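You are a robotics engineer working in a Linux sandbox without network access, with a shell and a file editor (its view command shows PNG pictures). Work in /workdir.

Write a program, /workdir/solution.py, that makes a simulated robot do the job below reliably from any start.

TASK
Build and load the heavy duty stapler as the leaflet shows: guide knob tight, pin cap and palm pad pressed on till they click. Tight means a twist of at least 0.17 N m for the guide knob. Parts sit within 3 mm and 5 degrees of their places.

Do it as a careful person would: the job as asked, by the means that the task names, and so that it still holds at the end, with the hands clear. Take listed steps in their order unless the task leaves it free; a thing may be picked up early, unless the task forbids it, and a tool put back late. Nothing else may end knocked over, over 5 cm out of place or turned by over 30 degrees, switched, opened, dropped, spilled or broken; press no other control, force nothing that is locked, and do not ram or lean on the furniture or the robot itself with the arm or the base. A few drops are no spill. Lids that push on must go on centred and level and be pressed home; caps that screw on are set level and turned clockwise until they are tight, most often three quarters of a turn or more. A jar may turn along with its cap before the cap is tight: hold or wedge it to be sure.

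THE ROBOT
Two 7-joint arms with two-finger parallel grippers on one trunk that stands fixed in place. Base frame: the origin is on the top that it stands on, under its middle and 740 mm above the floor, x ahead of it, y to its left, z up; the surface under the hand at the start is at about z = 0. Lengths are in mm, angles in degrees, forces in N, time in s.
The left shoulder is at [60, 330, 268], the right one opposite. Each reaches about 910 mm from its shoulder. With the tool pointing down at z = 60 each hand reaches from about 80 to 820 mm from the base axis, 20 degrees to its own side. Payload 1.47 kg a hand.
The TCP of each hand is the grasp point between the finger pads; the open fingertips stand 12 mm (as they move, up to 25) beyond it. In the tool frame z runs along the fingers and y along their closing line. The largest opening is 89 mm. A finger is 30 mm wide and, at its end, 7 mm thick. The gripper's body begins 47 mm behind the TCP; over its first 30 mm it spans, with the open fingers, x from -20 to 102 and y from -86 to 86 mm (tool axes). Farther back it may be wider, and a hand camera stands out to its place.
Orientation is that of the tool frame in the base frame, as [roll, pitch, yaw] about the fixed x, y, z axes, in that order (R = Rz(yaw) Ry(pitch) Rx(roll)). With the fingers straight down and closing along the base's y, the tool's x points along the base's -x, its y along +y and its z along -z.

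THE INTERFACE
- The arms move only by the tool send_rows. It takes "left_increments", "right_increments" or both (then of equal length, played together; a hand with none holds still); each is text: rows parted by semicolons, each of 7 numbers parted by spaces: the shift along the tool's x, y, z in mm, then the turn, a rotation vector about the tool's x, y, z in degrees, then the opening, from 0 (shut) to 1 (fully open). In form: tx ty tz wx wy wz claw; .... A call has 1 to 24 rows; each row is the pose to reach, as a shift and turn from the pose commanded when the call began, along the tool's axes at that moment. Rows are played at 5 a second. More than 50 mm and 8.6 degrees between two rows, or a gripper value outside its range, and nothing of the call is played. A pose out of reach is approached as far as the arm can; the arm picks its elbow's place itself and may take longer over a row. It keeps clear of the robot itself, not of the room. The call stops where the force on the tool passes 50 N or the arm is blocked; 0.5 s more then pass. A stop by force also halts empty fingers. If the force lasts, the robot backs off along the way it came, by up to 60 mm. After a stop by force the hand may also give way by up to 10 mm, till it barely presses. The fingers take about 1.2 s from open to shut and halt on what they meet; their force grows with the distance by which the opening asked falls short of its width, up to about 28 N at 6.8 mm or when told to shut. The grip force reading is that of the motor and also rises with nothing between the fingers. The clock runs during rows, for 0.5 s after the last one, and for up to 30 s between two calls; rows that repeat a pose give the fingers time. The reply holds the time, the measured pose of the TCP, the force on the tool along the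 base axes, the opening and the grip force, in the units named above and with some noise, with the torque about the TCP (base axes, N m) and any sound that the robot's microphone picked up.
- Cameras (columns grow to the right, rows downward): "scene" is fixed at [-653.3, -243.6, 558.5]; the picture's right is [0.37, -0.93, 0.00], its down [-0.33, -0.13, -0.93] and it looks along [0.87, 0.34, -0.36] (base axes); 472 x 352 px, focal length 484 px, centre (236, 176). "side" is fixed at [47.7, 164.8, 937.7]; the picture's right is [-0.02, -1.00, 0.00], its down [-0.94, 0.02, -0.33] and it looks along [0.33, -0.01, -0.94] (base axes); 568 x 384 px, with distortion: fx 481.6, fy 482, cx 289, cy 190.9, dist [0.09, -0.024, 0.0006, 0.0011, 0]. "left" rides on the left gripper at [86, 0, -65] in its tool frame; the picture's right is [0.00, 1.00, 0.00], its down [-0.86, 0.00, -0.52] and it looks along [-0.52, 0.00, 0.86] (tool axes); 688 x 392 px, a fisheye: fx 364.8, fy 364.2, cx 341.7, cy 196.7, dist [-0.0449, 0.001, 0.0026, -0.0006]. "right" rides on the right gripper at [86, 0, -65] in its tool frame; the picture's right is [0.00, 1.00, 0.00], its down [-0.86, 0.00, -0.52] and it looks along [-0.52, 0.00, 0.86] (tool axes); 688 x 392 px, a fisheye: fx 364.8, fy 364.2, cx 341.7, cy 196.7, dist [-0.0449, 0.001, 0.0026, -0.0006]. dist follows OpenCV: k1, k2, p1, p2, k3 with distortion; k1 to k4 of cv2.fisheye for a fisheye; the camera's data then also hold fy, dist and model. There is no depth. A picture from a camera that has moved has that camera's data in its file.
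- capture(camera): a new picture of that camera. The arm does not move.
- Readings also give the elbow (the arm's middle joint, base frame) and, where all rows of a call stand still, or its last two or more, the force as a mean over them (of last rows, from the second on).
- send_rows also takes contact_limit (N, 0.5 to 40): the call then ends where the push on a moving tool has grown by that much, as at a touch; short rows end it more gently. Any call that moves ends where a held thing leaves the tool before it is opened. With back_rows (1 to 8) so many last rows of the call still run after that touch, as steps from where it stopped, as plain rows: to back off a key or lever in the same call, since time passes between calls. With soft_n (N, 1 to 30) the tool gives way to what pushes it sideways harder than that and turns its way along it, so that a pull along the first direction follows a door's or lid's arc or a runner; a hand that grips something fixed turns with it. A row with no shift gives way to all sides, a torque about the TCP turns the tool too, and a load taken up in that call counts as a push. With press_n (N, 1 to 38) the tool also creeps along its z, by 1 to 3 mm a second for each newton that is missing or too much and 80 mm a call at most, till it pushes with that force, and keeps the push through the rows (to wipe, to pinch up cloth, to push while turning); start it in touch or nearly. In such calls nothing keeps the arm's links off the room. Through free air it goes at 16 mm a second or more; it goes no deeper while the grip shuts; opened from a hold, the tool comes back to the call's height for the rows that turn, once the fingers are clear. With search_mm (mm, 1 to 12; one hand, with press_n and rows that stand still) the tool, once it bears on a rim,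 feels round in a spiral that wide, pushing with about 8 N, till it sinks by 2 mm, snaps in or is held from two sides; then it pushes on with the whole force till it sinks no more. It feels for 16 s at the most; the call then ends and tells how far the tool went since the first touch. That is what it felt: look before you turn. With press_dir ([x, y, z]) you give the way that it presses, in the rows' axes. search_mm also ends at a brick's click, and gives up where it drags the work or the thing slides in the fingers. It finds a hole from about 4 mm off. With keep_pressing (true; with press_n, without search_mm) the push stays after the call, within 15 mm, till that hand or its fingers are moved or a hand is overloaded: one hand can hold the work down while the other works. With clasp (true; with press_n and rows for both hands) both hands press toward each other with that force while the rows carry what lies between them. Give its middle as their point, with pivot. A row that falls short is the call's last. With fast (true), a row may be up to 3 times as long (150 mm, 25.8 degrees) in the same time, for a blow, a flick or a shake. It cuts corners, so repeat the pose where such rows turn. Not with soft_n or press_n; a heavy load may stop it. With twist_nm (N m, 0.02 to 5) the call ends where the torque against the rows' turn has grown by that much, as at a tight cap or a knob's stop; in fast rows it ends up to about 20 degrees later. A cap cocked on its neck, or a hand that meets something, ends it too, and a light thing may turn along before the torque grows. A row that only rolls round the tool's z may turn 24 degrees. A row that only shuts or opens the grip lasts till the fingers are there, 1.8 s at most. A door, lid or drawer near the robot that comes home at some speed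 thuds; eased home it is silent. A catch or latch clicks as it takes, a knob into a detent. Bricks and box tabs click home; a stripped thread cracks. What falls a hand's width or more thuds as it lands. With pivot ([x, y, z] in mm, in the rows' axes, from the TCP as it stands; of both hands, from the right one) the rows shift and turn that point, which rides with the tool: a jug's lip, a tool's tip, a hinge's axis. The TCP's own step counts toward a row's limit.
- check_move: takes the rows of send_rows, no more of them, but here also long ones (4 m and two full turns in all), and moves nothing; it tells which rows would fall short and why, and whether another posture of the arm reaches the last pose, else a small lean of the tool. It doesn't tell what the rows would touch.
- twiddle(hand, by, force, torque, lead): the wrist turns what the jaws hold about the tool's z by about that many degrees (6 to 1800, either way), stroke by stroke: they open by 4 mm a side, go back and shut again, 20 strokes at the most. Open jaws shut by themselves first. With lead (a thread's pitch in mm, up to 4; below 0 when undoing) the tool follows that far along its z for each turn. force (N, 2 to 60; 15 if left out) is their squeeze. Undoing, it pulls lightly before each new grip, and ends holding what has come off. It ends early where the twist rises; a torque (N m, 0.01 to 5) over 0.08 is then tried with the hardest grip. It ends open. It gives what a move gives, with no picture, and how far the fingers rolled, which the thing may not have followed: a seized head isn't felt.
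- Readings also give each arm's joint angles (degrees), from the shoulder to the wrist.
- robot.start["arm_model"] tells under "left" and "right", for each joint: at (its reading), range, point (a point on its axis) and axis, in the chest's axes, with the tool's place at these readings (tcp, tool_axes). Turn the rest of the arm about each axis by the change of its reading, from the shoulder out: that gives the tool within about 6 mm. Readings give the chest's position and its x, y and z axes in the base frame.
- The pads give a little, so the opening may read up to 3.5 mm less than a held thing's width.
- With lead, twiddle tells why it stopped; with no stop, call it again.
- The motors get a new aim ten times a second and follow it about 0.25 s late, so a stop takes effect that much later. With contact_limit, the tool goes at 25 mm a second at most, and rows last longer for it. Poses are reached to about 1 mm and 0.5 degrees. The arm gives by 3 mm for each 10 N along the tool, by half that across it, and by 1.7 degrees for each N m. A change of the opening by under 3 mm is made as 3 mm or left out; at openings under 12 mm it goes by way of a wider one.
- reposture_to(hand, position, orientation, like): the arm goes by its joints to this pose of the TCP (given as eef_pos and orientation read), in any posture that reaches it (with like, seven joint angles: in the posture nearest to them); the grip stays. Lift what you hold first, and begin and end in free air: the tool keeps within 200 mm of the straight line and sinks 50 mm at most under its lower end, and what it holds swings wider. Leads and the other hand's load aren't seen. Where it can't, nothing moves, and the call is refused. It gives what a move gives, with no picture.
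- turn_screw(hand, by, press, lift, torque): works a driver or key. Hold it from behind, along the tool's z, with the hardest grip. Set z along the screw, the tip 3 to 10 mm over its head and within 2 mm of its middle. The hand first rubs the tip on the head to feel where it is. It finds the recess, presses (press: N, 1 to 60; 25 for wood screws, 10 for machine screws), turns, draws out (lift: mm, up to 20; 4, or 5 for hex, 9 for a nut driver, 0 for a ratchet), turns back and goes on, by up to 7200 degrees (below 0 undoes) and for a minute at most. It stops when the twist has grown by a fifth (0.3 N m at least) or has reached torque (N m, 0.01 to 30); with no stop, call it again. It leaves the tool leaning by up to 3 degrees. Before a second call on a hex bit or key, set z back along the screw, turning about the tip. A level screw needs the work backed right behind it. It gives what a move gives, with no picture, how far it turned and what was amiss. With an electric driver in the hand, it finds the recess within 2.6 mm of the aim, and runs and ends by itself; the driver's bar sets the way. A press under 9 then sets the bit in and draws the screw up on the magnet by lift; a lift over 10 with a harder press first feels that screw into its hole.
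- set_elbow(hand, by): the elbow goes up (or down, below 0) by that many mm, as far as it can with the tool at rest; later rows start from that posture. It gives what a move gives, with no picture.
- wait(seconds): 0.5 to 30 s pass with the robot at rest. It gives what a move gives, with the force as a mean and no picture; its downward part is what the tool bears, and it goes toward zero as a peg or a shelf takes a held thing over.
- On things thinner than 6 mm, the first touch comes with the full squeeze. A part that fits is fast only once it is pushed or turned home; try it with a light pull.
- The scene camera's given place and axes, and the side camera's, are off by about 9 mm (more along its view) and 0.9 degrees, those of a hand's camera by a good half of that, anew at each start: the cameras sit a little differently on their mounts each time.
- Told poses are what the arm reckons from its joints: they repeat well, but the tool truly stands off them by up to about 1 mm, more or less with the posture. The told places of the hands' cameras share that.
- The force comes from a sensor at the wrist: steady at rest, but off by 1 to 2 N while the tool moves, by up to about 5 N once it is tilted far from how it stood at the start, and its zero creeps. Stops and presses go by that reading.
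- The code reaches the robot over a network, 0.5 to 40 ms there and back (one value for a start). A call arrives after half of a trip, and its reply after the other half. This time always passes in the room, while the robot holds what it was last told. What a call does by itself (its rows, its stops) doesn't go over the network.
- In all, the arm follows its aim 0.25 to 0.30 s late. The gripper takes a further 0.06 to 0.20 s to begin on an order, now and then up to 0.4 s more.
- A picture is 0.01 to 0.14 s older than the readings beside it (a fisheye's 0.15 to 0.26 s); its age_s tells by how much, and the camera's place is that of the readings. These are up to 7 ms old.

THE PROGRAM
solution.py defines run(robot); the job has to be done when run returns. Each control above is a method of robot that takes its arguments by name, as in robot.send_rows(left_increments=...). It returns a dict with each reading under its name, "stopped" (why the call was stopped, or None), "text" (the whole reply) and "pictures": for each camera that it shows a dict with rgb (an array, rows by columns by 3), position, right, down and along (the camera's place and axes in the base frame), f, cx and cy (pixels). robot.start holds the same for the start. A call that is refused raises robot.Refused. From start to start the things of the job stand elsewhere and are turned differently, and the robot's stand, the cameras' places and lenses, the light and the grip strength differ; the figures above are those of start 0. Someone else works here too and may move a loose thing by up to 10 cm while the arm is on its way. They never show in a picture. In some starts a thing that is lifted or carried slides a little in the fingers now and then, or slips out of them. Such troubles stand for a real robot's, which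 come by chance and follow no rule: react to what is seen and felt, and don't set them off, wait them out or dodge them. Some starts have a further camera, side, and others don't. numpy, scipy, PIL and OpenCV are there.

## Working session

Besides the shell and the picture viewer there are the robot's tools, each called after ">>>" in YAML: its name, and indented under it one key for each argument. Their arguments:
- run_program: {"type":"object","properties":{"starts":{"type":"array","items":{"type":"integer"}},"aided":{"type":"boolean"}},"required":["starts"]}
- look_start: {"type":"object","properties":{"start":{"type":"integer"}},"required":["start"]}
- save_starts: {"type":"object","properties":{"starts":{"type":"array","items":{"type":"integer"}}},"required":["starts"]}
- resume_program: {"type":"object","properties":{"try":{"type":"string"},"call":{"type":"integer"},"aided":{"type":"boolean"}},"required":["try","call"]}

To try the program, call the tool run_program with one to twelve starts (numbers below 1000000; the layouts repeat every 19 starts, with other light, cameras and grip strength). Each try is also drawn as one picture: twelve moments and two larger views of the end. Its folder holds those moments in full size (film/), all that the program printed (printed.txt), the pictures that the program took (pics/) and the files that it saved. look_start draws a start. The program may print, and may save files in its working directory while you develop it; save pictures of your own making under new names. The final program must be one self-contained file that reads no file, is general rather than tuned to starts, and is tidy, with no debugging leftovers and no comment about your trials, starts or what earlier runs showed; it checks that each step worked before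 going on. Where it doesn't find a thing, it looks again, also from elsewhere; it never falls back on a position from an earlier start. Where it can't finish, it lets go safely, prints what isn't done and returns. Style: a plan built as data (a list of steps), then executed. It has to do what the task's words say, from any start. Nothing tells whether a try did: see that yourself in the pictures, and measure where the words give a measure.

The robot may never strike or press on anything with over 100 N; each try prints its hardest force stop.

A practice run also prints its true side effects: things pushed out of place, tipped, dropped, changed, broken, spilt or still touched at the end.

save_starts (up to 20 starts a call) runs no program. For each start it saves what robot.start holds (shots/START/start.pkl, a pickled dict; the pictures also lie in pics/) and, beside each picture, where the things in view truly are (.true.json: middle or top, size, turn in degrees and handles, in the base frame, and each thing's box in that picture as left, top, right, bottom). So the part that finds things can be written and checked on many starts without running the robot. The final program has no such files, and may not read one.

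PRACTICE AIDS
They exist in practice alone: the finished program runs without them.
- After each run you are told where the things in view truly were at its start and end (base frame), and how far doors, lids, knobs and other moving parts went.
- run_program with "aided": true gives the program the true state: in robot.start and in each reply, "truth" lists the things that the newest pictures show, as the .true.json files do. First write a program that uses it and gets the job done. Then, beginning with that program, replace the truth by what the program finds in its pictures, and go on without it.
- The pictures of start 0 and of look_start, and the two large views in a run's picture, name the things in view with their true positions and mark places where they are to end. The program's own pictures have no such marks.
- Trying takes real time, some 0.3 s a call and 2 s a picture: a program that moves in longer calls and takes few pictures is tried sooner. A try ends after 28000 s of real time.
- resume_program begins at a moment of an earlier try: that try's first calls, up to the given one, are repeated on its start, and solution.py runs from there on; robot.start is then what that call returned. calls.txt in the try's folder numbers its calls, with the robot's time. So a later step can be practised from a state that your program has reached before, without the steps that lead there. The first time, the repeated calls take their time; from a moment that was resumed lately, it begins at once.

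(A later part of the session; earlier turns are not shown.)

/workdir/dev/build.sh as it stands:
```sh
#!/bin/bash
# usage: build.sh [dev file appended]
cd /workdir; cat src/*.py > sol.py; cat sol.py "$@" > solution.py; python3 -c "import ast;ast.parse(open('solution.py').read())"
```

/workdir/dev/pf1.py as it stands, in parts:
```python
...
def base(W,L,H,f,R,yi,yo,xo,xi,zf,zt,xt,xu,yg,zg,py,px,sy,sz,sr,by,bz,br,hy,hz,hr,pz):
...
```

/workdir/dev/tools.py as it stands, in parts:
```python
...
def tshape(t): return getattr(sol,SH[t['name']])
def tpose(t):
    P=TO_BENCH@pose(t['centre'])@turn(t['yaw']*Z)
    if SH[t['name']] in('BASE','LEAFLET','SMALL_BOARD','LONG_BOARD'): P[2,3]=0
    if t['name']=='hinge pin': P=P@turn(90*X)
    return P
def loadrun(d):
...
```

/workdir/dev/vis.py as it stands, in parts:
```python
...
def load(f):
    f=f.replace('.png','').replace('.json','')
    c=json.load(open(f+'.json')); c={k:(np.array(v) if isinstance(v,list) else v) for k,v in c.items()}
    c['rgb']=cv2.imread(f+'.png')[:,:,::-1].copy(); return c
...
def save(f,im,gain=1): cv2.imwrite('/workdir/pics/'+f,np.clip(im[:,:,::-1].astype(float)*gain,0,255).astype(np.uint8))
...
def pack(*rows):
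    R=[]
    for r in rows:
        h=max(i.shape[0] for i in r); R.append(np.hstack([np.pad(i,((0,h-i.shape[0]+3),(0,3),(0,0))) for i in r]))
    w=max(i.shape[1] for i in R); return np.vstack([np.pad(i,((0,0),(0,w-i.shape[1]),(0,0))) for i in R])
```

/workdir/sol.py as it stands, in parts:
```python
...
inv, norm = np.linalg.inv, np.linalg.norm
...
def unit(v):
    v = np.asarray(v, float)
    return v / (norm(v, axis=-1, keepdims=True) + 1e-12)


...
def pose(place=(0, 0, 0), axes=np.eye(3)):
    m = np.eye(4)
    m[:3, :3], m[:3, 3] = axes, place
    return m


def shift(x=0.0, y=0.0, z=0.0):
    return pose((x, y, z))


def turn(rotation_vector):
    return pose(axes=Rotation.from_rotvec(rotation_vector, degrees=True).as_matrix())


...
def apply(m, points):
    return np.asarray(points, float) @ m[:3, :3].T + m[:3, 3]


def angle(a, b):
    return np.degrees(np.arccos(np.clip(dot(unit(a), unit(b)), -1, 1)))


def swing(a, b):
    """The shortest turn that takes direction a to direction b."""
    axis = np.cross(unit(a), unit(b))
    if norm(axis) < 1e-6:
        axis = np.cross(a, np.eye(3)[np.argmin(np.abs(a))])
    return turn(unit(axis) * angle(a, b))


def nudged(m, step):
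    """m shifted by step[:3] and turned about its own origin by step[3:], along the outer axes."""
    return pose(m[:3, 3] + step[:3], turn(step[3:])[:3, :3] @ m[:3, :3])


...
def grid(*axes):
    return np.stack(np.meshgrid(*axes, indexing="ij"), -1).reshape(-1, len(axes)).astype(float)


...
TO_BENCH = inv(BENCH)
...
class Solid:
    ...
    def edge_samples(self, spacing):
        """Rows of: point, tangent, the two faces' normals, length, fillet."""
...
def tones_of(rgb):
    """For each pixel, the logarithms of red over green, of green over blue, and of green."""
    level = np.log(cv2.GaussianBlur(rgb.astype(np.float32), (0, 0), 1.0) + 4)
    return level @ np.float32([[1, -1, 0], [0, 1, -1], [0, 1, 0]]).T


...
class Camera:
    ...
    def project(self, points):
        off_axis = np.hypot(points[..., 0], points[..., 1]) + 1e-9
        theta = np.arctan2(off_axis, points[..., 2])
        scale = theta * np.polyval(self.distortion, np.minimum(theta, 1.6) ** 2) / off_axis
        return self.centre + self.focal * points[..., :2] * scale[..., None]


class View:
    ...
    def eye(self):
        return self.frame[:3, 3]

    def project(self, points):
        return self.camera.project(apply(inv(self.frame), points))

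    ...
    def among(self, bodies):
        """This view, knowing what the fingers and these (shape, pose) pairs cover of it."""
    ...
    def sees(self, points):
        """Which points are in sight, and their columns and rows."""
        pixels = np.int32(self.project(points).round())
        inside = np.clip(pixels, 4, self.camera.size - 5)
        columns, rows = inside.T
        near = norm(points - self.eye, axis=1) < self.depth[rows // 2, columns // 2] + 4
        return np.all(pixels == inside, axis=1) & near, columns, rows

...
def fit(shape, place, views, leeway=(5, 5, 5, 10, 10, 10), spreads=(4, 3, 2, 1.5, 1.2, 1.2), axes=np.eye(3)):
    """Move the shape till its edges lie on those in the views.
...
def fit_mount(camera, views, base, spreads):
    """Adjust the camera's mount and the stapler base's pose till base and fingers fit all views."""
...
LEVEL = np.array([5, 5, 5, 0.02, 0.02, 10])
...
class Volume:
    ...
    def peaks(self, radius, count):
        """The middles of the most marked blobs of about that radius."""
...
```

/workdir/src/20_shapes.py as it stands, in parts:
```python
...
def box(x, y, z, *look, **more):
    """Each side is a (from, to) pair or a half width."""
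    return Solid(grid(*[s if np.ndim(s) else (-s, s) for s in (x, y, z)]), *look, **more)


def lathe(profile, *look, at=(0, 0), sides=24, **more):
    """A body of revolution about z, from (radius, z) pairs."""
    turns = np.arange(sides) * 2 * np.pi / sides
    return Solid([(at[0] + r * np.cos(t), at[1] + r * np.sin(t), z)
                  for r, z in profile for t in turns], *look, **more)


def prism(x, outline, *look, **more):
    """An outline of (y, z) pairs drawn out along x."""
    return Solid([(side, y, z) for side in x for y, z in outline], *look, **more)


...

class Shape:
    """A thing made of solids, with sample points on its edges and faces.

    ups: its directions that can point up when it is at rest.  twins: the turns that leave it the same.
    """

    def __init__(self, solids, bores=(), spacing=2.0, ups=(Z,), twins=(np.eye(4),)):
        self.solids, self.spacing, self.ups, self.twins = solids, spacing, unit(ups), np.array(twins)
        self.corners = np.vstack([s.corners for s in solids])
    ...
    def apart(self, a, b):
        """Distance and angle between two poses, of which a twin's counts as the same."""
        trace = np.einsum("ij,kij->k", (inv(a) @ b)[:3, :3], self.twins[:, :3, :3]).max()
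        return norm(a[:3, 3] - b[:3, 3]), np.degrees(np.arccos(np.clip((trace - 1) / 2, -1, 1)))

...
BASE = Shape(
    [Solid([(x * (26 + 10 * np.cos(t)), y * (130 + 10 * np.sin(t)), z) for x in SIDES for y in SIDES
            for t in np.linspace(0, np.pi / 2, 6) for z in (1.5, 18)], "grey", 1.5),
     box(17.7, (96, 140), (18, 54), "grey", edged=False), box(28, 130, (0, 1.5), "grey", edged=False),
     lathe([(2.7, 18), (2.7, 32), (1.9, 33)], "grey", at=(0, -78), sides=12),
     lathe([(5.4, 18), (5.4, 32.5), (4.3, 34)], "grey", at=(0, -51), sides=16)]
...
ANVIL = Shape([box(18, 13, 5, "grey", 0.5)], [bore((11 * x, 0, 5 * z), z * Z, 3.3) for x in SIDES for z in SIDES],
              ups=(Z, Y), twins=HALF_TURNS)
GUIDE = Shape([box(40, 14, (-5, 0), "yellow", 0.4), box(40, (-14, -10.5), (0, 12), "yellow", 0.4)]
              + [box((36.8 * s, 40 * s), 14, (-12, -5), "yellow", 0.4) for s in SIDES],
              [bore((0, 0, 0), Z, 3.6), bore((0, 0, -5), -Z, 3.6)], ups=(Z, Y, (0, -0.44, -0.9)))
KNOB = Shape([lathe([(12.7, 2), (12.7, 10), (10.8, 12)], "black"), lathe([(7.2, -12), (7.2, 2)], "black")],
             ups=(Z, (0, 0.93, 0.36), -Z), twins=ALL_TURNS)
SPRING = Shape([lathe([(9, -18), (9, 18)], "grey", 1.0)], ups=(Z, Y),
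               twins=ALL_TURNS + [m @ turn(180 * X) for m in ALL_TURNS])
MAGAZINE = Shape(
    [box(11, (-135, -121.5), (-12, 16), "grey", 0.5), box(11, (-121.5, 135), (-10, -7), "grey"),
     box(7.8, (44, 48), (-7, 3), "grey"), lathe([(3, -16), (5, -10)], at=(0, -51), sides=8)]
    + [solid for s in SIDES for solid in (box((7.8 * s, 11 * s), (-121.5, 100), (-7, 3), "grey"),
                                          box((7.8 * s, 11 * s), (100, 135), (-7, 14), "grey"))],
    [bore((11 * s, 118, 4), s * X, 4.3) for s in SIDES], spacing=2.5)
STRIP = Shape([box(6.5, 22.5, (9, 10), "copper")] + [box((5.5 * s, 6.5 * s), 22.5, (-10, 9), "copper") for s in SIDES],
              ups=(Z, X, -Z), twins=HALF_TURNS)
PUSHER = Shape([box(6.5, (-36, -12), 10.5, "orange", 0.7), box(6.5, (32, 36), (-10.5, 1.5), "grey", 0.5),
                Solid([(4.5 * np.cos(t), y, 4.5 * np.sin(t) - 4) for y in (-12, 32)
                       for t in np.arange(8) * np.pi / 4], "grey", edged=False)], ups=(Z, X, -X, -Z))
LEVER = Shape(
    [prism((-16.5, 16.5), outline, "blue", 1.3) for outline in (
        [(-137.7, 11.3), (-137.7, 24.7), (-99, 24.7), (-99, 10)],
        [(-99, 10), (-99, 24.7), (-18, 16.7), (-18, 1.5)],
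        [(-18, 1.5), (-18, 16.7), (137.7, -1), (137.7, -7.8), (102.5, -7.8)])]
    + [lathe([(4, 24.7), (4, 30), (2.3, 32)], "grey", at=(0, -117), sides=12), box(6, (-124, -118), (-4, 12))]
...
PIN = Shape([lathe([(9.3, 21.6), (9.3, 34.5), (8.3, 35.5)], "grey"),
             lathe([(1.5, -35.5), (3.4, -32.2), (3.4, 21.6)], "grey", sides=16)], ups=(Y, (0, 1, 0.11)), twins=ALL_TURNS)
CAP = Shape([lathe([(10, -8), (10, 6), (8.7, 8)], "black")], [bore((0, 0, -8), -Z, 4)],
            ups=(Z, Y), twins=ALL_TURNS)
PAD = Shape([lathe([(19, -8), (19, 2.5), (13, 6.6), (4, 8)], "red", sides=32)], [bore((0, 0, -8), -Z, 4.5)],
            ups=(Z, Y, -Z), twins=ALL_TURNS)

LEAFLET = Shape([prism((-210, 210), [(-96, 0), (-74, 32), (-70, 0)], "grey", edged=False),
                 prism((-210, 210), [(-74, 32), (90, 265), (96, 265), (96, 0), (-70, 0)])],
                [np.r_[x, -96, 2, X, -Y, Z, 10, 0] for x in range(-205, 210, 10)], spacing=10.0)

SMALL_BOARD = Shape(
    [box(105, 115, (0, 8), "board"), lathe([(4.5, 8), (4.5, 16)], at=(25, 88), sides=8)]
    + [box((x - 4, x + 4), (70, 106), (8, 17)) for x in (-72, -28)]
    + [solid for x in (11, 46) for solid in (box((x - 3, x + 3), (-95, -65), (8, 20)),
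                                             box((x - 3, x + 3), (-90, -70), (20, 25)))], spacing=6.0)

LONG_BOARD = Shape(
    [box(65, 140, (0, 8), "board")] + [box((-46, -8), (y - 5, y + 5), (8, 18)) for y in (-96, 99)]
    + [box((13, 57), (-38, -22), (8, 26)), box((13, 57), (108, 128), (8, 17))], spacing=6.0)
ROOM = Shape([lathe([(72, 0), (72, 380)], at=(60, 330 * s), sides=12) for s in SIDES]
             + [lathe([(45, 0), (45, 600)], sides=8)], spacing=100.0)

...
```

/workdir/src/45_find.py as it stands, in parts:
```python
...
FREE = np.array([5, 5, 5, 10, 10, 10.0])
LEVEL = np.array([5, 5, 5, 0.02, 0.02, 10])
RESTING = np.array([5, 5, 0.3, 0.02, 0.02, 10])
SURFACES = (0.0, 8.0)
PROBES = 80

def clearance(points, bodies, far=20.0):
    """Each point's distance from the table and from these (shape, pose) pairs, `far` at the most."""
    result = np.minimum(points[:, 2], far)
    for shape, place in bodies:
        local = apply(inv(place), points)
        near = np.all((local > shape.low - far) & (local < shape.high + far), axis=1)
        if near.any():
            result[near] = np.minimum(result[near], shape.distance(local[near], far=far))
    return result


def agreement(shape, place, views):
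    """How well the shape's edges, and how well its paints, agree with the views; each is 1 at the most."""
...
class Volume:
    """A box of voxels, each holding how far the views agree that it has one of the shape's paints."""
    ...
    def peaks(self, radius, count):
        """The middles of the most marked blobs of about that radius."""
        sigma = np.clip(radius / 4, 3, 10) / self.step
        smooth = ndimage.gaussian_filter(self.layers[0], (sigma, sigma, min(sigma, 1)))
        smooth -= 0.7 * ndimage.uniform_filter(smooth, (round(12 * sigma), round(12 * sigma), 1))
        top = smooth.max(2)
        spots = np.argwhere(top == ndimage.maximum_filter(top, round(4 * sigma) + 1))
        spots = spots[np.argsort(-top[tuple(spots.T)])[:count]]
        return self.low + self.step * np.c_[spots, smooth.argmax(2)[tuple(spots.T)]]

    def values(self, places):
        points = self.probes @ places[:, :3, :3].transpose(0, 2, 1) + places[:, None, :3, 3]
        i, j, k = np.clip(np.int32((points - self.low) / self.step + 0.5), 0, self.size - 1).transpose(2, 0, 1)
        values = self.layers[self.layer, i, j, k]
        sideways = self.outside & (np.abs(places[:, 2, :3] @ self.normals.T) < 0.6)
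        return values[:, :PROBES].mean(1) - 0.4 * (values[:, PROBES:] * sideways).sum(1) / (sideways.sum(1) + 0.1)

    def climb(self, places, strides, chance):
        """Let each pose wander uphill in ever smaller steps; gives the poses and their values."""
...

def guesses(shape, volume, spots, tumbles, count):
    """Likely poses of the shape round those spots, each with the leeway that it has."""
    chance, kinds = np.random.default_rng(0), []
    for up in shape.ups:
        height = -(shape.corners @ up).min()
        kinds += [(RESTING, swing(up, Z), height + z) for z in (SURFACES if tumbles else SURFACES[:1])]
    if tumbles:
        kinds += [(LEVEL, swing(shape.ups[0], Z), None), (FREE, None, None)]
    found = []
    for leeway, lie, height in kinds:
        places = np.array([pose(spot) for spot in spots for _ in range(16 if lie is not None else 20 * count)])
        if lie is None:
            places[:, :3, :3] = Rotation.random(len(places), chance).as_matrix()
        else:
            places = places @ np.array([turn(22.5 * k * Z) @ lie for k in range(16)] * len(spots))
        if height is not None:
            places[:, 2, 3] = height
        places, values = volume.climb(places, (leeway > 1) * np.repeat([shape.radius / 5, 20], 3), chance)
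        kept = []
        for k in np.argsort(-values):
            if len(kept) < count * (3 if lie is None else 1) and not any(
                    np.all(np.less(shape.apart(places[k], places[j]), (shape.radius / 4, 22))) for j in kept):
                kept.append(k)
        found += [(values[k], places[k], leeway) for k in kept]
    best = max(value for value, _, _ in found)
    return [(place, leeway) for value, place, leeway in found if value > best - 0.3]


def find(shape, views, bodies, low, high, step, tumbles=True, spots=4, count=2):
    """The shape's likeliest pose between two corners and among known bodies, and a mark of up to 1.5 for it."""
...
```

View /workdir/pics/m.png

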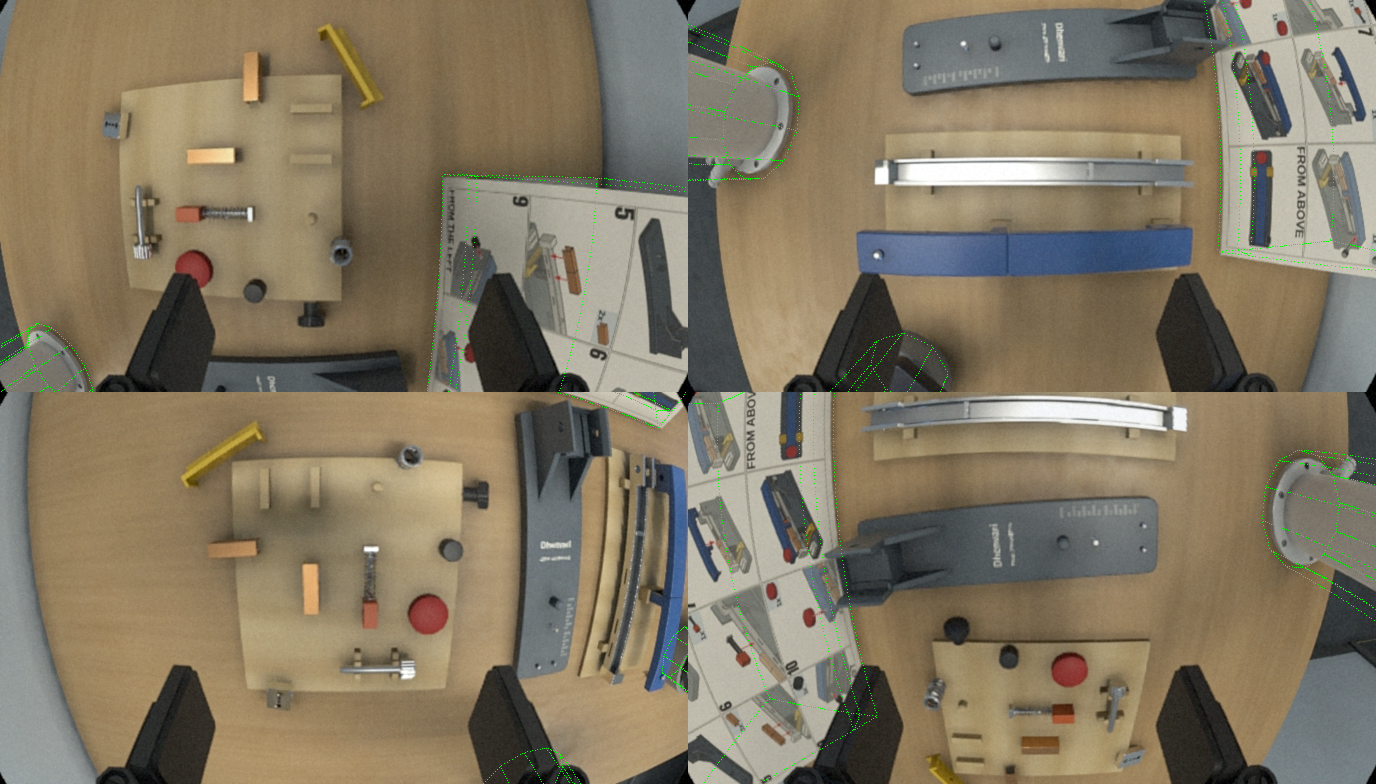

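```bash
cd /workdir; python3 - <<'E'
import re
s=open('src/20_shapes.py').read()
a=s.index('LEAFLET = Shape'); b=s.index('SMALL_BOARD = Shape')
s=s[:a]+'''LEAFLET = Shape([box(210, (-96, -90), (0, 5), "grey", edged=False),
                 prism((-212, 212), [(-95, 0), (-95, 5), (90, 267), (96, 267), (96, 0)])],
                [np.r_[x, -96, 3, X, Z, Z, 10, 0] for x in range(-205, 210, 10)], spacing=5.0)

'''+s[b:]
s=s.replace('[lathe([(45, 0), (45, 600)], sides=8)]','[lathe([(60, 0), (60, 600)], sides=8)]')
open('src/20_shapes.py','w').write(s)
s=open('src/45_find.py').read()
s+='''
def find_leaflet(views, bodies, base):
    """The pose of the leaflet, which stands behind the stapler's base."""
    views = [view.among(bodies) for view in views]
    volume = Volume(LEAFLET, views, base[:3, 3] + (-450, 80, 2), base[:3, 3] + (450, 330, 8), 5)
    places = np.array([base @ shift(x, y) @ turn(a * Z)
                       for x, y, a in grid(range(-200, 201, 10), range(230, 350, 5), range(-16, 17, 2))])
    return fit(LEAFLET, places[np.argmax(volume.values(places))], views, RESTING / 10, (9, 7, 5, 3, 2))

'''
open('src/45_find.py','w').write(s)
E
bash dev/build.sh; cd dev; cat > c4.py <<'E'
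from tools import *
def err(sh,P,tr):
    ts=[t for t in tr if tshape(t) is sh]; t=min(ts,key=lambda t:norm(P[:2,3]-tpose(t)[:2,3])); Q=tpose(t)
    return '%s ang %.1f tilt %.0f/%d'%((P[:3,3]-Q[:3,3]).round(1),sh.apart(P,Q)[1] if t['tilt']==0 else -1,angle(P[:3,2],Z),t['tilt'])
def survey(s,say=print):
    cam,V,tr=loadrun(f'007_start{s}'); S=V[:8]
    P=grid(np.arange(-750,-100,10),np.arange(-130,0,10),[0])
    cam.table=np.median(np.vstack([tones_of(v.rgb)[r[k],c[k]] for v in S for k,c,r in [v.among([]).sees(P)]]),0)[:2]
    W=[(ROOM,TO_BENCH)]; print('==',s,cam.table)
    for nm in 'BASE SMALL_BOARD LONG_BOARD LEVER MAGAZINE GUIDE PAD PUSHER STRIP STRIP KNOB CAP PIN ANVIL SPRING'.split():
        sh=getattr(sol,nm); t=time.time(); big=sh.radius>100; flat=nm in('BASE','LEAFLET','SMALL_BOARD','LONG_BOARD')
        m=find(sh,S,W,(-800,-170,2),(-20,400,45 if flat or not big else 85),6 if flat else 4,not flat,20 if big else 4)
        P=m[0][1]
        if sh is BASE: P=fit_mount(cam,S,P,(14,12,10,8,8,6,6,5,5,5,4,3,3,2,2,1.5,1.5,1.2,1.2))
        if 'BOARD' in nm and P[0,0]<0: P=P@turn(180*Z)
        say('%-11s %.2f e%.2f p%.2f'%(nm,m[0][0],*m[0][2:4]),err(sh,P,tr),'next %.2f'%max([x[0] for x in m if norm(x[1][:3,3]-P[:3,3])>20]+[-1]))
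        W.append((sh,P))
        if sh is BASE: P=find_leaflet(S,W,P); W.append((LEAFLET,P)); say('leaflet',err(LEAFLET,P,tr))
    pickle.dump((cam.mount,cam.table,[([k for k,v in vars(sol).items() if v is sh][0],P) for sh,P in W]),open(f'/tmp/sv{s}.pkl','wb'))
if __name__=='__main__':
  for s in map(int,sys.argv[1:]): survey(s)
E
export OMP_NUM_THREADS=1 OPENBLAS_NUM_THREADS=1; (python3 c4.py 1 2 7 >/tmp/a.txt & python3 c4.py 8 10 12 >/tmp/b.txt; wait); cat /tmp/a.txt /tmp/b.txt | grep -v -E '^(BASE|PAD|LEVER|SMALL)'
```

```text
== 1 [0.18 0.33]
leaflet [-2.1  6.7 -1.5] ang 1.9 tilt 0/0
LONG_BOARD  0.42 e0.45 p-0.10 [ 0.5  0.2 -1.1] ang 0.3 tilt 0/0 next -1.00
MAGAZINE    0.84 e0.55 p0.57 [-0.5 -0.  -1.6] ang 0.1 tilt 0/0 next 0.45
GUIDE       0.75 e0.38 p0.70 [-0.3 -0.6 -0.2] ang -1.0 tilt 0/15 next 0.43
PUSHER      0.86 e0.54 p0.62 [-0.5  0.3 -0.7] ang -1.0 tilt 0/2 next 0.11
STRIP       0.87 e0.48 p0.78 [-0.  -0.4  0.1] ang -1.0 tilt 90/90 next 0.30
STRIP       0.86 e0.58 p0.55 [-0.4 -0.6 -1.9] ang 0.9 tilt 0/0 next -1.00
KNOB        1.00 e0.64 p0.68 [-0.2 -0.3 -1. ] ang 0.4 tilt 0/0 next -1.00
CAP         0.97 e0.76 p0.41 [-0.7 -0.  -0.3] ang 0.6 tilt 0/0 next 0.21
PIN         0.28 e0.10 p0.73 [-173.4    4.6   -7.9] ang -1.0 tilt 136/90 next 0.17
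ANVIL       0.58 e0.54 p0.32 [-1.  -0.9 -2.1] ang 0.4 tilt 0/0 next 0.35
SPRING      0.92 e0.55 p0.72 [-0.6 -0.  -0.2] ang 0.9 tilt 0/0 next 0.11
== 2 [0.19 0.36]
leaflet [2.  1.3 0.4] ang 0.3 tilt 0/0
LONG_BOARD  0.54 e0.45 p0.13 [ 1.8 -0.6 -0.5] ang 0.1 tilt 0/0 next -1.00
MAGAZINE    0.77 e0.51 p0.52 [ 1.1 12.9 -0.9] ang 0.2 tilt 0/0 next 0.47
GUIDE       0.93 e0.52 p0.83 [1.3 1.2 0.3] ang -1.0 tilt 90/90 next 0.48
PUSHER      0.82 e0.50 p0.60 [ 0.5  1.1 -0.5] ang 0.3 tilt 0/0 next 0.47
STRIP       0.75 e0.40 p0.65 [ 0.6  1.3 -0. ] ang 0.2 tilt 0/0 next 0.35
STRIP       0.83 e0.55 p0.51 [ 0.8  1.1 -0.1] ang 0.1 tilt 0/0 next -1.00
KNOB        0.57 e0.23 p0.71 [2.6 1.  1. ] ang -1.0 tilt 180/68 next -1.00
CAP         0.89 e0.69 p0.35 [0.8 0.1 0.2] ang 0.6 tilt 0/0 next -1.00
PIN         0.42 e0.22 p0.54 [ 23.4 193.3  21.4] ang -1.0 tilt 178/90 next 0.30
ANVIL       0.59 e0.31 p0.65 [-0.2 -0.2  3.9] ang -1.0 tilt 141/21 next -1.00
SPRING      0.31 e0.19 p0.19 [ 278.9 -224.7   -0. ] ang 0.7 tilt 0/0 next 0.28
== 7 [0.26 0.41]
leaflet [-0.8  1.9 -0.6] ang 0.1 tilt 0/0
LONG_BOARD  0.22 e0.33 p-0.24 [  1.1 -10.1  -0.6] ang 0.4 tilt 0/0 next -1.00
MAGAZINE    0.74 e0.46 p0.61 [0.  1.6 0.1] ang 0.4 tilt 0/0 next -1.00
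GUIDE       0.86 e0.54 p0.69 [-0.8 -0.1  0.1] ang 0.5 tilt 0/0 next 0.13
PUSHER      0.62 e0.35 p0.52 [-1.6 -0.7  2.6] ang -1.0 tilt 0/10 next 0.05
STRIP       0.86 e0.48 p0.72 [ 0.2 -0.4 -0.3] ang 0.1 tilt 0/0 next 0.75
STRIP       0.76 e0.50 p0.50 [-0.1  0.  -1.5] ang 0.6 tilt 0/0 next -1.00
KNOB        0.86 e0.58 p0.51 [-0.6  0.1 -0.3] ang 1.0 tilt 0/0 next -1.00
CAP         0.90 e0.70 p0.35 [-0.1  0.3 -0.1] ang 0.8 tilt 0/0 next 0.20
PIN         0.49 e0.21 p0.62 [92.  54.3 11.3] ang -1.0 tilt 178/90 next 0.49
ANVIL       0.63 e0.33 p0.87 [-2.2 -0.8  2.1] ang -1.0 tilt 139/13 next 0.38
SPRING      0.38 e0.23 p0.48 [-72.7 -54.9  -0. ] ang 26.5 tilt 26/0 next 0.13
== 8 [0.16 0.31]
leaflet [ 6.   1.2 -0.2] ang 0.1 tilt 0/0
LONG_BOARD  0.52 e0.46 p0.08 [ 1.   0.3 -0.8] ang 0.3 tilt 0/0 next -1.00
MAGAZINE    0.62 e0.32 p0.57 [ 3.5  0.1 -2.8] ang 1.2 tilt 0/0 next -0.40
GUIDE       0.90 e0.59 p0.64 [ 0.3  0.2 -0.8] ang 0.2 tilt 0/0 next -1.00
PUSHER      0.86 e0.55 p0.60 [-0.2  0.4 -1.4] ang 0.2 tilt 0/0 next 0.58
STRIP       0.86 e0.58 p0.51 [ 0.2  0.4 -0.5] ang 0.1 tilt 0/0 next 0.82
STRIP       0.82 e0.57 p0.49 [-0. -0. -1.] ang 0.3 tilt 0/0 next -1.00
KNOB        0.78 e0.52 p0.50 [-0.1 -0.4 -0.1] ang -1.0 tilt 69/69 next -1.00
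CAP         0.94 e0.78 p0.29 [-0.2  0.1 -0. ] ang 0.4 tilt 0/0 next 0.21
PIN         0.33 e0.13 p0.75 [-109.2 -113.3  -11.4] ang -1.0 tilt 135/90 next 0.21
ANVIL       0.32 e0.20 p0.24 [ 54.1 348.3   8. ] ang 95.8 tilt 90/0 next -1.00
SPRING      0.32 e0.30 p0.13 [ -47.9 -348.7   -0. ] ang -1.0 tilt 90/90 next 0.32
== 10 [0.19 0.32]
leaflet [ 2.3  1.7 -0.7] ang 0.2 tilt 0/0
LONG_BOARD  0.50 e0.44 p0.08 [ 0.7  0.5 -1.1] ang 0.2 tilt 0/0 next -1.00
MAGAZINE    0.81 e0.54 p0.57 [-0.6  3.4 -0.9] ang 0.0 tilt 0/0 next -0.23
GUIDE       0.89 e0.58 p0.66 [-0.6 -0.1 -0.2] ang 0.2 tilt 0/0 next 0.14
PUSHER      0.84 e0.51 p0.64 [-0.5  0.7 -1.2] ang 0.4 tilt 0/0 next 0.55
STRIP       0.91 e0.55 p0.67 [-0.4 -0.1 -0.3] ang 0.3 tilt 0/0 next 0.69
STRIP       0.82 e0.47 p0.68 [-0.1 -0.5 -0.8] ang 0.3 tilt 0/0 next -1.00
KNOB        0.90 e0.55 p0.74 [-0.7  0.4 -0.4] ang -1.0 tilt 180/180 next -1.00
CAP         0.99 e0.72 p0.53 [-0.2  0.1  0. ] ang 0.7 tilt 0/0 next 0.09
PIN         0.23 e0.16 p0.51 [-172.6  -27.9  -36.6] ang -1.0 tilt 18/90 next -0.06
ANVIL       0.59 e0.46 p0.29 [-0.7 -0.4 -1.5] ang 0.2 tilt 0/0 next 0.32
SPRING      0.90 e0.55 p0.68 [-0.6  0.  -0.1] ang 0.4 tilt 0/0 next 0.27
== 12 [0.23 0.36]
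leaflet [ 5.9  0.6 -0.2] ang 0.1 tilt 0/0
LONG_BOARD  0.56 e0.45 p0.17 [ 0.2  0.2 -0.6] ang 0.2 tilt 0/0 next -1.00
MAGAZINE    0.53 e0.32 p0.45 [ 6.   0.1 -5.4] ang 0.2 tilt 0/0 next -0.03
GUIDE       0.73 e0.34 p0.76 [ 1.7 -1.1 -1.1] ang -1.0 tilt 0/13 next 0.29
PUSHER      0.88 e0.53 p0.66 [-0.3 -0.4 -0.6] ang 0.3 tilt 0/0 next 0.58
STRIP       0.88 e0.47 p0.78 [ 0.3 -0.6  0. ] ang 0.3 tilt 0/0 next 0.86
STRIP       0.86 e0.49 p0.69 [ 0.4  0.  -0.1] ang 0.2 tilt 0/0 next -1.00
KNOB        0.94 e0.63 p0.56 [-0.4 -0.1  0. ] ang 0.7 tilt 0/0 next -1.00
CAP         0.90 e0.75 p0.28 [0.4 0.  0.2] ang 0.9 tilt 0/0 next 0.17
PIN         0.27 e0.25 p0.41 [ -1.3 166.6  39.1] ang -1.0 tilt 175/90 next 0.25
ANVIL       0.85 e0.51 p0.63 [ 0.6 -0.1 -0.2] ang 0.3 tilt 0/0 next -0.03
SPRING      0.28 e0.19 p0.35 [  31.7 -169.3   -7. ] ang 16.7 tilt 17/0 next 0.07
```

```bash
cd /workdir/dev; cat >> tools.py <<'E'
def wire(v,bodies,size=344,half=172,centre=(344,196)):
    c=np.array(centre,float); s=size/2/half
    im=cv2.warpAffine(v.rgb,np.array([[s,0,size/2-s*c[0]],[0,s,size/2-s*c[1]]]),(size,size),flags=cv2.INTER_CUBIC); im=(255*(im/255)**.8).astype(np.uint8)
    for sh,P in bodies:
        for so in sh.solids:
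            for u in ((v.project(apply(P,np.array([r[:3] for r in so.edge_samples(2)])))-c)*s+size/2).round().astype(int):
                if 0<=u.min() and u.max()<size: im[u[1],u[0]]=(0,255,0)
    return im
def loadsv(s):
    cam,V,tr=loadrun(f'007_start{s}'); cam.mount,cam.table,W=pickle.load(open(f'/tmp/sv{s}.pkl','rb'))
    return cam,V,tr,[(getattr(sol,n),P) for n,P in W]
E
cat > c5.py <<'E'
from tools import *
ims=[]
for s in (2,8):
    cam,V,tr,W=loadsv(s); W=W[:-3]
    vs=[v.among(W) for v in V[:8]]
    vol=Volume(PIN,vs,(-800,-170,2),(-20,400,45),4)
    im=cv2.cvtColor(cv2.resize(((vol.layers[0].max(2).T[::-1]+1)*127).astype(np.uint8),None,fx=2.5,fy=2.5),cv2.COLOR_GRAY2RGB)
    for k,p in enumerate(vol.peaks(PIN.radius,10)): cv2.putText(im,str(k),(int((p[0]+800)/4*2.5),int((400-p[1])/4*2.5)),0,.4,(255,0,0))
    ims.append(im)
v=V[5]; o=[wire(v,W[3:4],490,150,v.project(W[3][1][:3,3])) for v in(V[5],V[1])]
save('m.png',pack(ims,o))
E
python3 c5.py
```

```text
(no output)
```

View /workdir/pics/m.png

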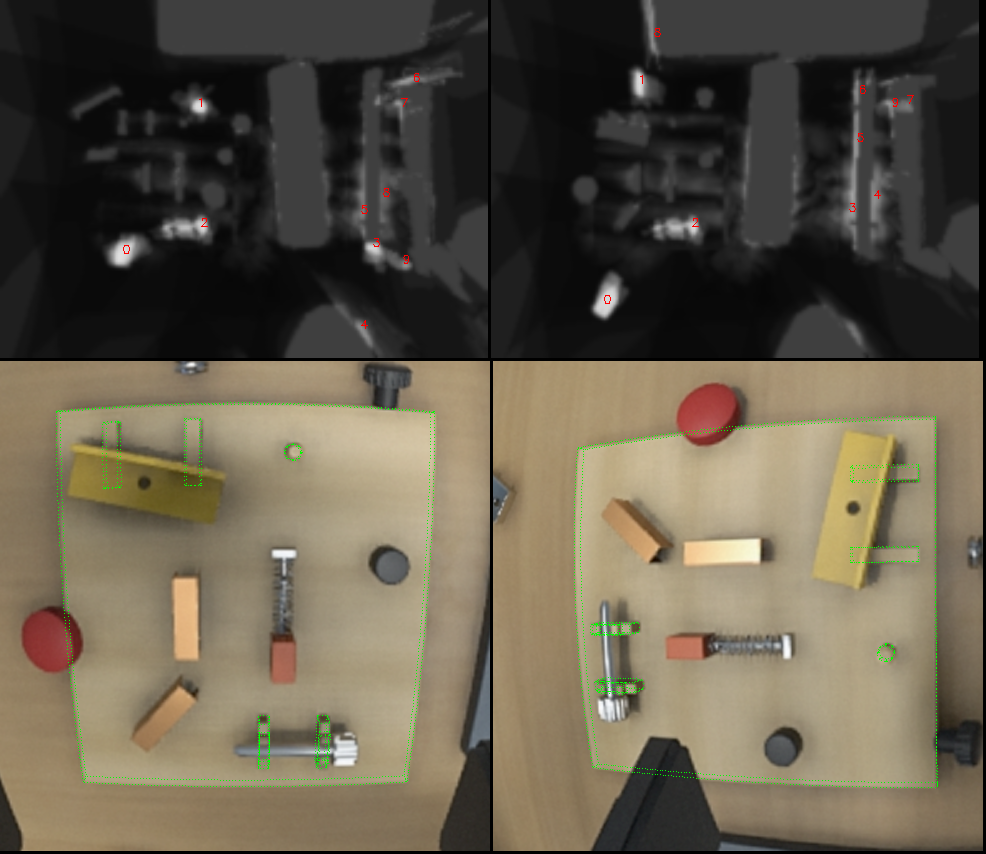

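```bash
cd /workdir/dev; cat >> tools.py <<'E'
def ortho(v,F,axis,val,ur,vr,s=6,gam=.75):
    u=np.arange(ur[0],ur[1],1/s); w=np.arange(vr[0],vr[1],1/s)[::-1]
    U,V=np.meshgrid(u,w); W=U*0+val
    P=np.stack({'z':(U,V,W),'x':(W,U,V),'y':(U,W,V)}[axis],-1)
    im=np.mean([cv2.remap(c.rgb,c.project(apply(F,P)).astype(np.float32),None,cv2.INTER_CUBIC) for c in (v if isinstance(v,list) else [v])],0)
    im=(255*(im/255)**gam).astype(np.uint8)
    for a in range(int(np.ceil(ur[0]/5))*5,int(ur[1]),5):
        for b in range(int(np.ceil(vr[0]/5))*5,int(vr[1]),5):
            cv2.circle(im,(int(np.argmin(abs(u-a))),int(np.argmin(abs(w-b)))),int(a%10==0 and b%10==0),(0,255,0),-1)
    for a in range(int(np.ceil(ur[0]/10))*10,int(ur[1]),10): cv2.putText(im,str(a),(int(np.argmin(abs(u-a)))-10,11),0,.38,(255,0,0),1)
    for b in range(int(np.ceil(vr[0]/10))*10,int(vr[1]),10): cv2.putText(im,str(b),(0,int(np.argmin(abs(w-b)))+4),0,.38,(255,0,0),1)
    return im
E
cat > c5.py <<'E'
from tools import *
ims=[]
for s in (1,8,10,12):
    cam,V,tr,W=loadsv(s)
    vs=[v for v in V if v.tag[0]=='anvil']; P=fit(ANVIL,tpose([t for t in tr if t['name']=='anvil'][0]),vs,LEVEL)
    ims.append(ortho(vs[1],P,'z',5,(-21,21),(-16,16),6))
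cam,V,tr,W=loadsv(8); B=W[3][1]; o=[]
c=apply(B,(46,-80,20))
vs=sorted([v for v in V if v.among([]).sees(c[None])[0][0]],key=lambda v:-abs(unit(v.eye-c)[0])/norm(v.eye-c))
for v in vs[:2]: o.append(ortho(v,B,'x',43,(-102,-58),(0,35),6))
c=apply(B,(11,-80,20))
vs=sorted([v for v in V if v.among([]).sees(c[None])[0][0]],key=lambda v:-abs(unit(v.eye-c)[0])/norm(v.eye-c))
for v in vs[:2]: o.append(ortho(v,B,'x',8,(-102,-58),(0,35),6))
save('m.png',pack(ims,o))
E
python3 c5.py
```

```text
(no output)
```

View /workdir/pics/m.png

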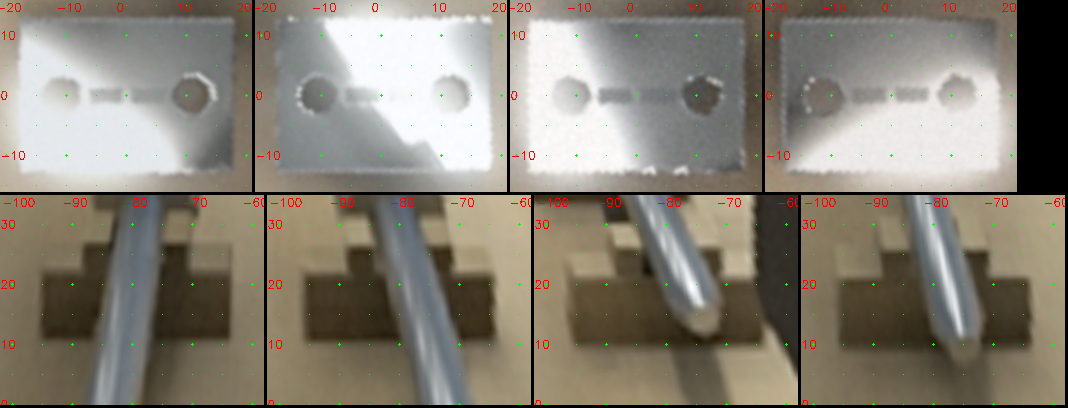

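```bash
cd /workdir; python3 - <<'E'
s=open('src/20_shapes.py').read()
s=s.replace('''    + [solid for x in (11, 46) for solid in (box((x - 3, x + 3), (-95, -65), (8, 20)),
                                             box((x - 3, x + 3), (-90, -70), (20, 25)))], spacing=6.0)''',
'''    + [box((x - 3, x + 3), y, (8, z)) for x in (11, 46)
       for y, z in (((-95, -65), 20), ((-89, -84), 25), ((-76, -71), 25))], spacing=6.0)''')
s=s.replace('''class Shape:''','''def line(xs, y, z):
    """Edge samples, 2 mm long, of a line along x that shows from above."""
    return [np.r_[x, y, z, X, Z, Z, 2, 0] for x in xs]


class Shape:''')
s=s.replace("[np.r_[x, -96, 3, X, Z, Z, 10, 0] for x in range(-205, 210, 10)]","line(range(-204, 205, 4), -96, 3)")
open('src/20_shapes.py','w').write(s)
s=open('src/45_find.py').read()
a=s.index('def guesses('); b=s.index('def find_leaflet')
s=s[:a]+'''class Search:
    """The search for one shape in some views, among known bodies.  A sighting is a (mark, pose) pair."""

    def __init__(self, shape, views, bodies, tumbles=True):
        self.shape, self.bodies, self.tumbles = shape, bodies, tumbles
        self.views = [view.among(bodies) for view in views]
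        self.chance = np.random.default_rng(0)

    def judge(self, guess, leeway, spreads=(4, 3, 2, 1.5, 1.2)):
        """Fit the shape from a guess and mark the result; one that floats, sinks in or lies oddly loses."""
        place = fit(self.shape, guess, self.views, leeway, spreads)
        edges, paints = agreement(self.shape, place, self.views)
        gap = abs(clearance(apply(place, self.shape.skin), self.bodies).min()) * self.tumbles
        return (edges + 0.5 * paints - 0.03 * np.clip(gap - 1.5, 0, 5) - 0.03 * (leeway is FREE)
                + 0.02 * place[2, :3] @ self.shape.ups[0]), place

    def guesses(self, volume, spot):
        """Likely poses round a spot, each with the leeway that it has."""
        shape, found = self.shape, []
        lies = [(swing(up, Z), z - (shape.corners @ up).min()) for up in shape.ups for z in SURFACES[:1 + self.tumbles]]
        for lie, height in lies + [(lies[0][0], None), (None, None)] * self.tumbles:
            if lie is None:
                places = np.array([pose(spot, axes) for axes in Rotation.random(48, self.chance).as_matrix()])
            else:
                places = np.array([pose(spot) @ turn(a * Z) @ lie for a in range(0, 360, 15)])
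            if height is not None:
                places[:, 2, 3] = height
            strides = np.r_[1, 1, height is None, lie is None, lie is None, 1] * np.repeat([shape.radius / 5, 20], 3)
            places, values = volume.climb(places, strides, self.chance)
            kept = []
            for k in np.argsort(-values):
                if len(kept) < (4 if lie is None else 2) and not any(
                        np.all(np.less(shape.apart(places[k], places[j]), (shape.radius / 4, 22))) for j in kept):
                    kept.append(k)
            found += [(values[k], places[k], FREE if lie is None else LEVEL) for k in kept]
        best = max(value for value, _, _ in found)
        return [(place, leeway) for value, place, leeway in found if value > best - 0.3]

    def scan(self, low, high, step, spots):
        """The best sighting at each of the likeliest spots between two corners, the best first."""
        volume = Volume(self.shape, self.views, low, high, step)
        spreads = (9, 7, 5) * (not self.tumbles) + (4, 3, 2, 1.5, 1.2)
        return sorted((max((self.judge(*guess, spreads) for guess in self.guesses(volume, spot)), key=mark_of)
                       for spot in volume.peaks(self.shape.radius, spots)), key=mark_of, reverse=True)

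    def polish(self, best, tries=24):
        """Try to better a sighting by turning it over and by shaking it."""
        radius, ups = self.shape.radius, self.shape.ups
        strides = np.repeat([2 + radius / 30, min(15, 500 / radius)], 3)
        for k in range(tries):
            guess = best[1] @ turn(180 * np.eye(3)[k]) if k < 3 else nudged(best[1], self.chance.normal(0, strides))
            leeway = FREE if k < 3 or k % 2 else LEVEL
            if leeway is LEVEL:
                lies = (guess[:3, :3] @ self.shape.twins[:, :3, :3] @ ups.T).transpose(0, 2, 1).reshape(-1, 3)
                guess = pose(guess[:3, 3]) @ swing(lies[np.argmax(lies[:, 2])], Z) @ pose(axes=guess[:3, :3])
            best = max(best, self.judge(guess, leeway), key=mark_of)
        return best


'''+s[b:]
s=s.replace('''def clearance(''','''def mark_of(sighting):
    return sighting[0]


def clearance(''')
s=s.replace('''RESTING = np.array([5, 5, 0.3, 0.02, 0.02, 10])
''','').replace('RESTING / 10','(1, 1, 0.02, 0.002, 0.002, 1)')
s=s.replace('''        spots = spots[np.argsort(-top[tuple(spots.T)])[:count]]
''','''        heights = top[tuple(spots.T)]
        spots = spots[np.argsort(-heights)[:min(count, max(1, np.sum(heights > 0.3 * heights.max())))]]
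''').replace('''        smooth = ndimage.gaussian_filter(self.layers[0], (sigma''','''        smooth = ndimage.gaussian_filter(np.maximum(self.layers[0] + 0.4, 0), (sigma''')
open('src/45_find.py','w').write(s)
E
bash dev/build.sh; cd dev; cat > c4.py <<'E'
from tools import *
def err(sh,P,tr):
    ts=[t for t in tr if tshape(t) is sh]; t=min(ts,key=lambda t:norm(P[:2,3]-tpose(t)[:2,3])); Q=tpose(t)
    d=P[:3,3]-Q[:3,3]; a=sh.apart(P,Q)[1] if t['tilt']==0 else abs(angle(P[:3,2],Z)-t['tilt'])
    return ('%s ang %.1f tilt %.0f/%d'%(d.round(1),a,angle(P[:3,2],Z),t['tilt'])),norm(d),a
def survey(s,say=print):
    cam,V,tr=loadrun(f'007_start{s}'); S=V[:8]; t=time.time()
    P=grid(np.arange(-750,-100,10),np.arange(-130,0,10),[0])
    cam.table=np.median(np.vstack([tones_of(v.rgb)[r[k],c[k]] for v in S for k,c,r in [v.among([]).sees(P)]]),0)[:2]
    W=[(ROOM,TO_BENCH)]; print('==',s,cam.table); ok=[]
    for nm in 'BASE SMALL_BOARD LONG_BOARD LEVER MAGAZINE GUIDE PAD PUSHER STRIP STRIP KNOB CAP PIN ANVIL SPRING'.split():
        sh=getattr(sol,nm); big=sh.radius>100; flat=nm in('BASE','LEAFLET','SMALL_BOARD','LONG_BOARD')
        se=Search(sh,S,W,not flat); m=se.scan((-800,-170,2),(-20,400,45 if flat or not big else 85),6 if flat else 4,8 if big else 5)
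        mk,P=m[0] if flat else se.polish(m[0])
        if sh is BASE: P=fit_mount(cam,S,P,(14,12,10,8,8,6,6,5,5,5,4,3,3,2,2,1.5,1.5,1.2,1.2))
        if 'BOARD' in nm and P[0,0]<0: P=P@turn(180*Z)
        e,d,a=err(sh,P,tr); nx=max([x[0] for x in m if norm(x[1][:3,3]-P[:3,3])>20]+[-1])
        if d>2 or a>3 or mk<.6 or nx>mk-.2: say('%-11s %.2f>%.2f'%(nm,m[0][0],mk),e,'n%d next %.2f'%(len(m),nx))
        else: ok.append('%s %.2f'%(nm[:4],mk))
        W.append((sh,P))
        if sh is BASE: P=find_leaflet(S,W,P); W.append((LEAFLET,P)); say('leaflet',err(LEAFLET,P,tr)[0])
    print(*ok,'%.0fs'%(time.time()-t))
    pickle.dump((cam.mount,cam.table,[([k for k,v in vars(sol).items() if v is sh][0],P) for sh,P in W]),open(f'/tmp/sv{s}.pkl','wb'))
if __name__=='__main__':
  for s in map(int,sys.argv[1:]): survey(s)
E
cat > par.sh <<'E'
#!/bin/bash
export OMP_NUM_THREADS=1 OPENBLAS_NUM_THREADS=1; cd /workdir/dev; (python3 $1 1 2 7 >/tmp/a.txt 2>&1 & python3 $1 8 10 12 >/tmp/b.txt 2>&1; wait); cat /tmp/a.txt /tmp/b.txt
E
bash par.sh c4.py
```

```text
== 1 [0.18 0.33]
leaflet [-2.1  6.3 -1.5] ang 1.9 tilt 0/0
SMALL_BOARD 0.76>0.76 [-0.5 -0.9 -2.6] ang 0.2 tilt 0/0 n8 next 0.07
LONG_BOARD  0.44>0.44 [ 0.6  0.5 -1.8] ang 0.2 tilt 0/0 n8 next -0.04
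MAGAZINE    0.75>0.83 [-0.6  0.2 -1.8] ang 0.0 tilt 0/0 n8 next 0.68
STRIP       0.89>0.90 [-0.9 -0.5 -1.4] ang 0.0 tilt 90/90 n2 next 0.87
PIN         0.81>0.81 [-0.3  0.1 -1. ] ang 0.0 tilt 90/90 n5 next 0.74
ANVIL       0.87>0.87 [-0.9 -0.9 -2. ] ang 0.8 tilt 0/0 n5 next 0.37
BASE 0.95 LEVE 1.01 GUID 1.00 PAD 1.18 PUSH 0.87 STRI 0.87 KNOB 1.00 CAP 0.98 SPRI 0.96 70s
== 2 [0.19 0.36]
BASE        0.75>0.75 [ 0.6  0.5 -0. ] ang 0.7 tilt 0/0 n8 next 0.61
leaflet [2.  1.2 0.4] ang 0.3 tilt 0/0
LONG_BOARD  0.54>0.54 [ 1.8 -0.7 -1. ] ang 0.2 tilt 0/0 n7 next -0.09
MAGAZINE    0.76>0.76 [ 0.9 13.  -0.7] ang 0.3 tilt 0/0 n8 next 0.49
STRIP       0.83>0.84 [ 0.8  1.3 -0.4] ang 0.1 tilt 0/0 n2 next 0.75
PIN         0.81>0.81 [-0.1  1.2  0.7] ang 0.0 tilt 90/90 n4 next 0.61
ANVIL       0.33>0.48 [-0.5 -2.8  0.9] ang 9.3 tilt 30/21 n4 next 0.32
SMAL 0.85 LEVE 1.00 GUID 0.93 PAD 1.11 PUSH 0.83 STRI 0.75 KNOB 0.88 CAP 0.87 SPRI 0.94 66s
== 7 [0.26 0.41]
BASE        0.80>0.80 [-0.5  0.8 -0.7] ang 0.2 tilt 0/0 n8 next 0.64
leaflet [-0.8  1.6 -0.6] ang 0.2 tilt 0/0
LONG_BOARD  0.33>0.33 [ 1.1  0.6 -1.2] ang 0.4 tilt 0/0 n8 next 0.09
STRIP       0.88>0.88 [ 0.1 -0.3 -1.1] ang 0.5 tilt 0/0 n2 next 0.77
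ANVIL       0.50>0.57 [-7.3 -1.8 -3.4] ang 25.3 tilt 38/13 n3 next 0.39
SMAL 0.74 LEVE 0.94 MAGA 0.83 GUID 0.88 PAD 1.06 PUSH 0.80 STRI 0.77 KNOB 0.88 CAP 0.90 PIN 0.77 SPRI 0.89 72s
== 8 [0.16 0.31]
BASE        0.76>0.76 [ 0.5  0.3 -0.4] ang 0.3 tilt 0/0 n8 next 0.64
leaflet [ 6.   1.  -0.2] ang 0.1 tilt 0/0
SMALL_BOARD 0.95>0.95 [-0.  -0.7 -2. ] ang 0.1 tilt 0/0 n8 next -0.03
LONG_BOARD  0.52>0.52 [ 1.1  0.2 -1.4] ang 0.3 tilt 0/0 n8 next 0.01
PAD         0.80>0.81 [-2.4 -1.5  1.5] ang 21.3 tilt 39/18 n1 next -1.00
STRIP       0.89>0.89 [-0.1  0.4 -1.3] ang 0.3 tilt 0/0 n2 next 0.83
PIN         0.75>0.75 [-0.2  1.4  1.9] ang 0.0 tilt 90/90 n4 next 0.22
LEVE 1.03 MAGA 0.85 GUID 0.91 PUSH 0.87 STRI 0.83 KNOB 0.84 CAP 0.94 ANVI 0.81 SPRI 0.72 69s
== 10 [0.19 0.32]
leaflet [ 2.3  1.4 -0.7] ang 0.2 tilt 0/0
SMALL_BOARD 0.89>0.89 [-0.2 -0.5 -2.2] ang 0.2 tilt 0/0 n8 next -0.01
LONG_BOARD  0.51>0.51 [ 0.8  0.4 -1.8] ang 0.2 tilt 0/0 n6 next 0.18
MAGAZINE    0.79>0.84 [-0.6  1.4 -0.9] ang 0.1 tilt 0/0 n8 next 0.74
STRIP       0.91>0.91 [-0.6 -0.2 -0.9] ang 0.2 tilt 0/0 n2 next 0.83
BASE 0.80 LEVE 1.02 GUID 0.89 PAD 1.15 PUSH 0.85 STRI 0.83 KNOB 0.91 CAP 0.98 PIN 0.72 ANVI 0.82 SPRI 0.91 69s
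== 12 [0.23 0.36]
BASE        0.67>0.67 [-0.3  0.1 -0.3] ang 0.5 tilt 0/0 n8 next 0.57
leaflet [ 5.9  0.4 -0.2] ang 0.1 tilt 0/0
LONG_BOARD  0.56>0.56 [ 0.4 -0.  -1.1] ang 0.2 tilt 0/0 n7 next 0.03
MAGAZINE    0.71>0.71 [ 0.7  7.5 -0.8] ang 0.1 tilt 0/0 n8 next 0.04
STRIP       0.88>0.88 [ 0.3 -0.6  0.1] ang 0.3 tilt 0/0 n2 next 0.87
ANVIL       0.85>0.90 [ 0.2 -0.7  3.4] ang 25.8 tilt 26/0 n2 next 0.12
SMAL 0.84 LEVE 0.89 GUID 0.99 PAD 1.09 PUSH 0.89 STRI 0.87 KNOB 0.93 CAP 0.89 PIN 0.81 SPRI 0.95 68s
```

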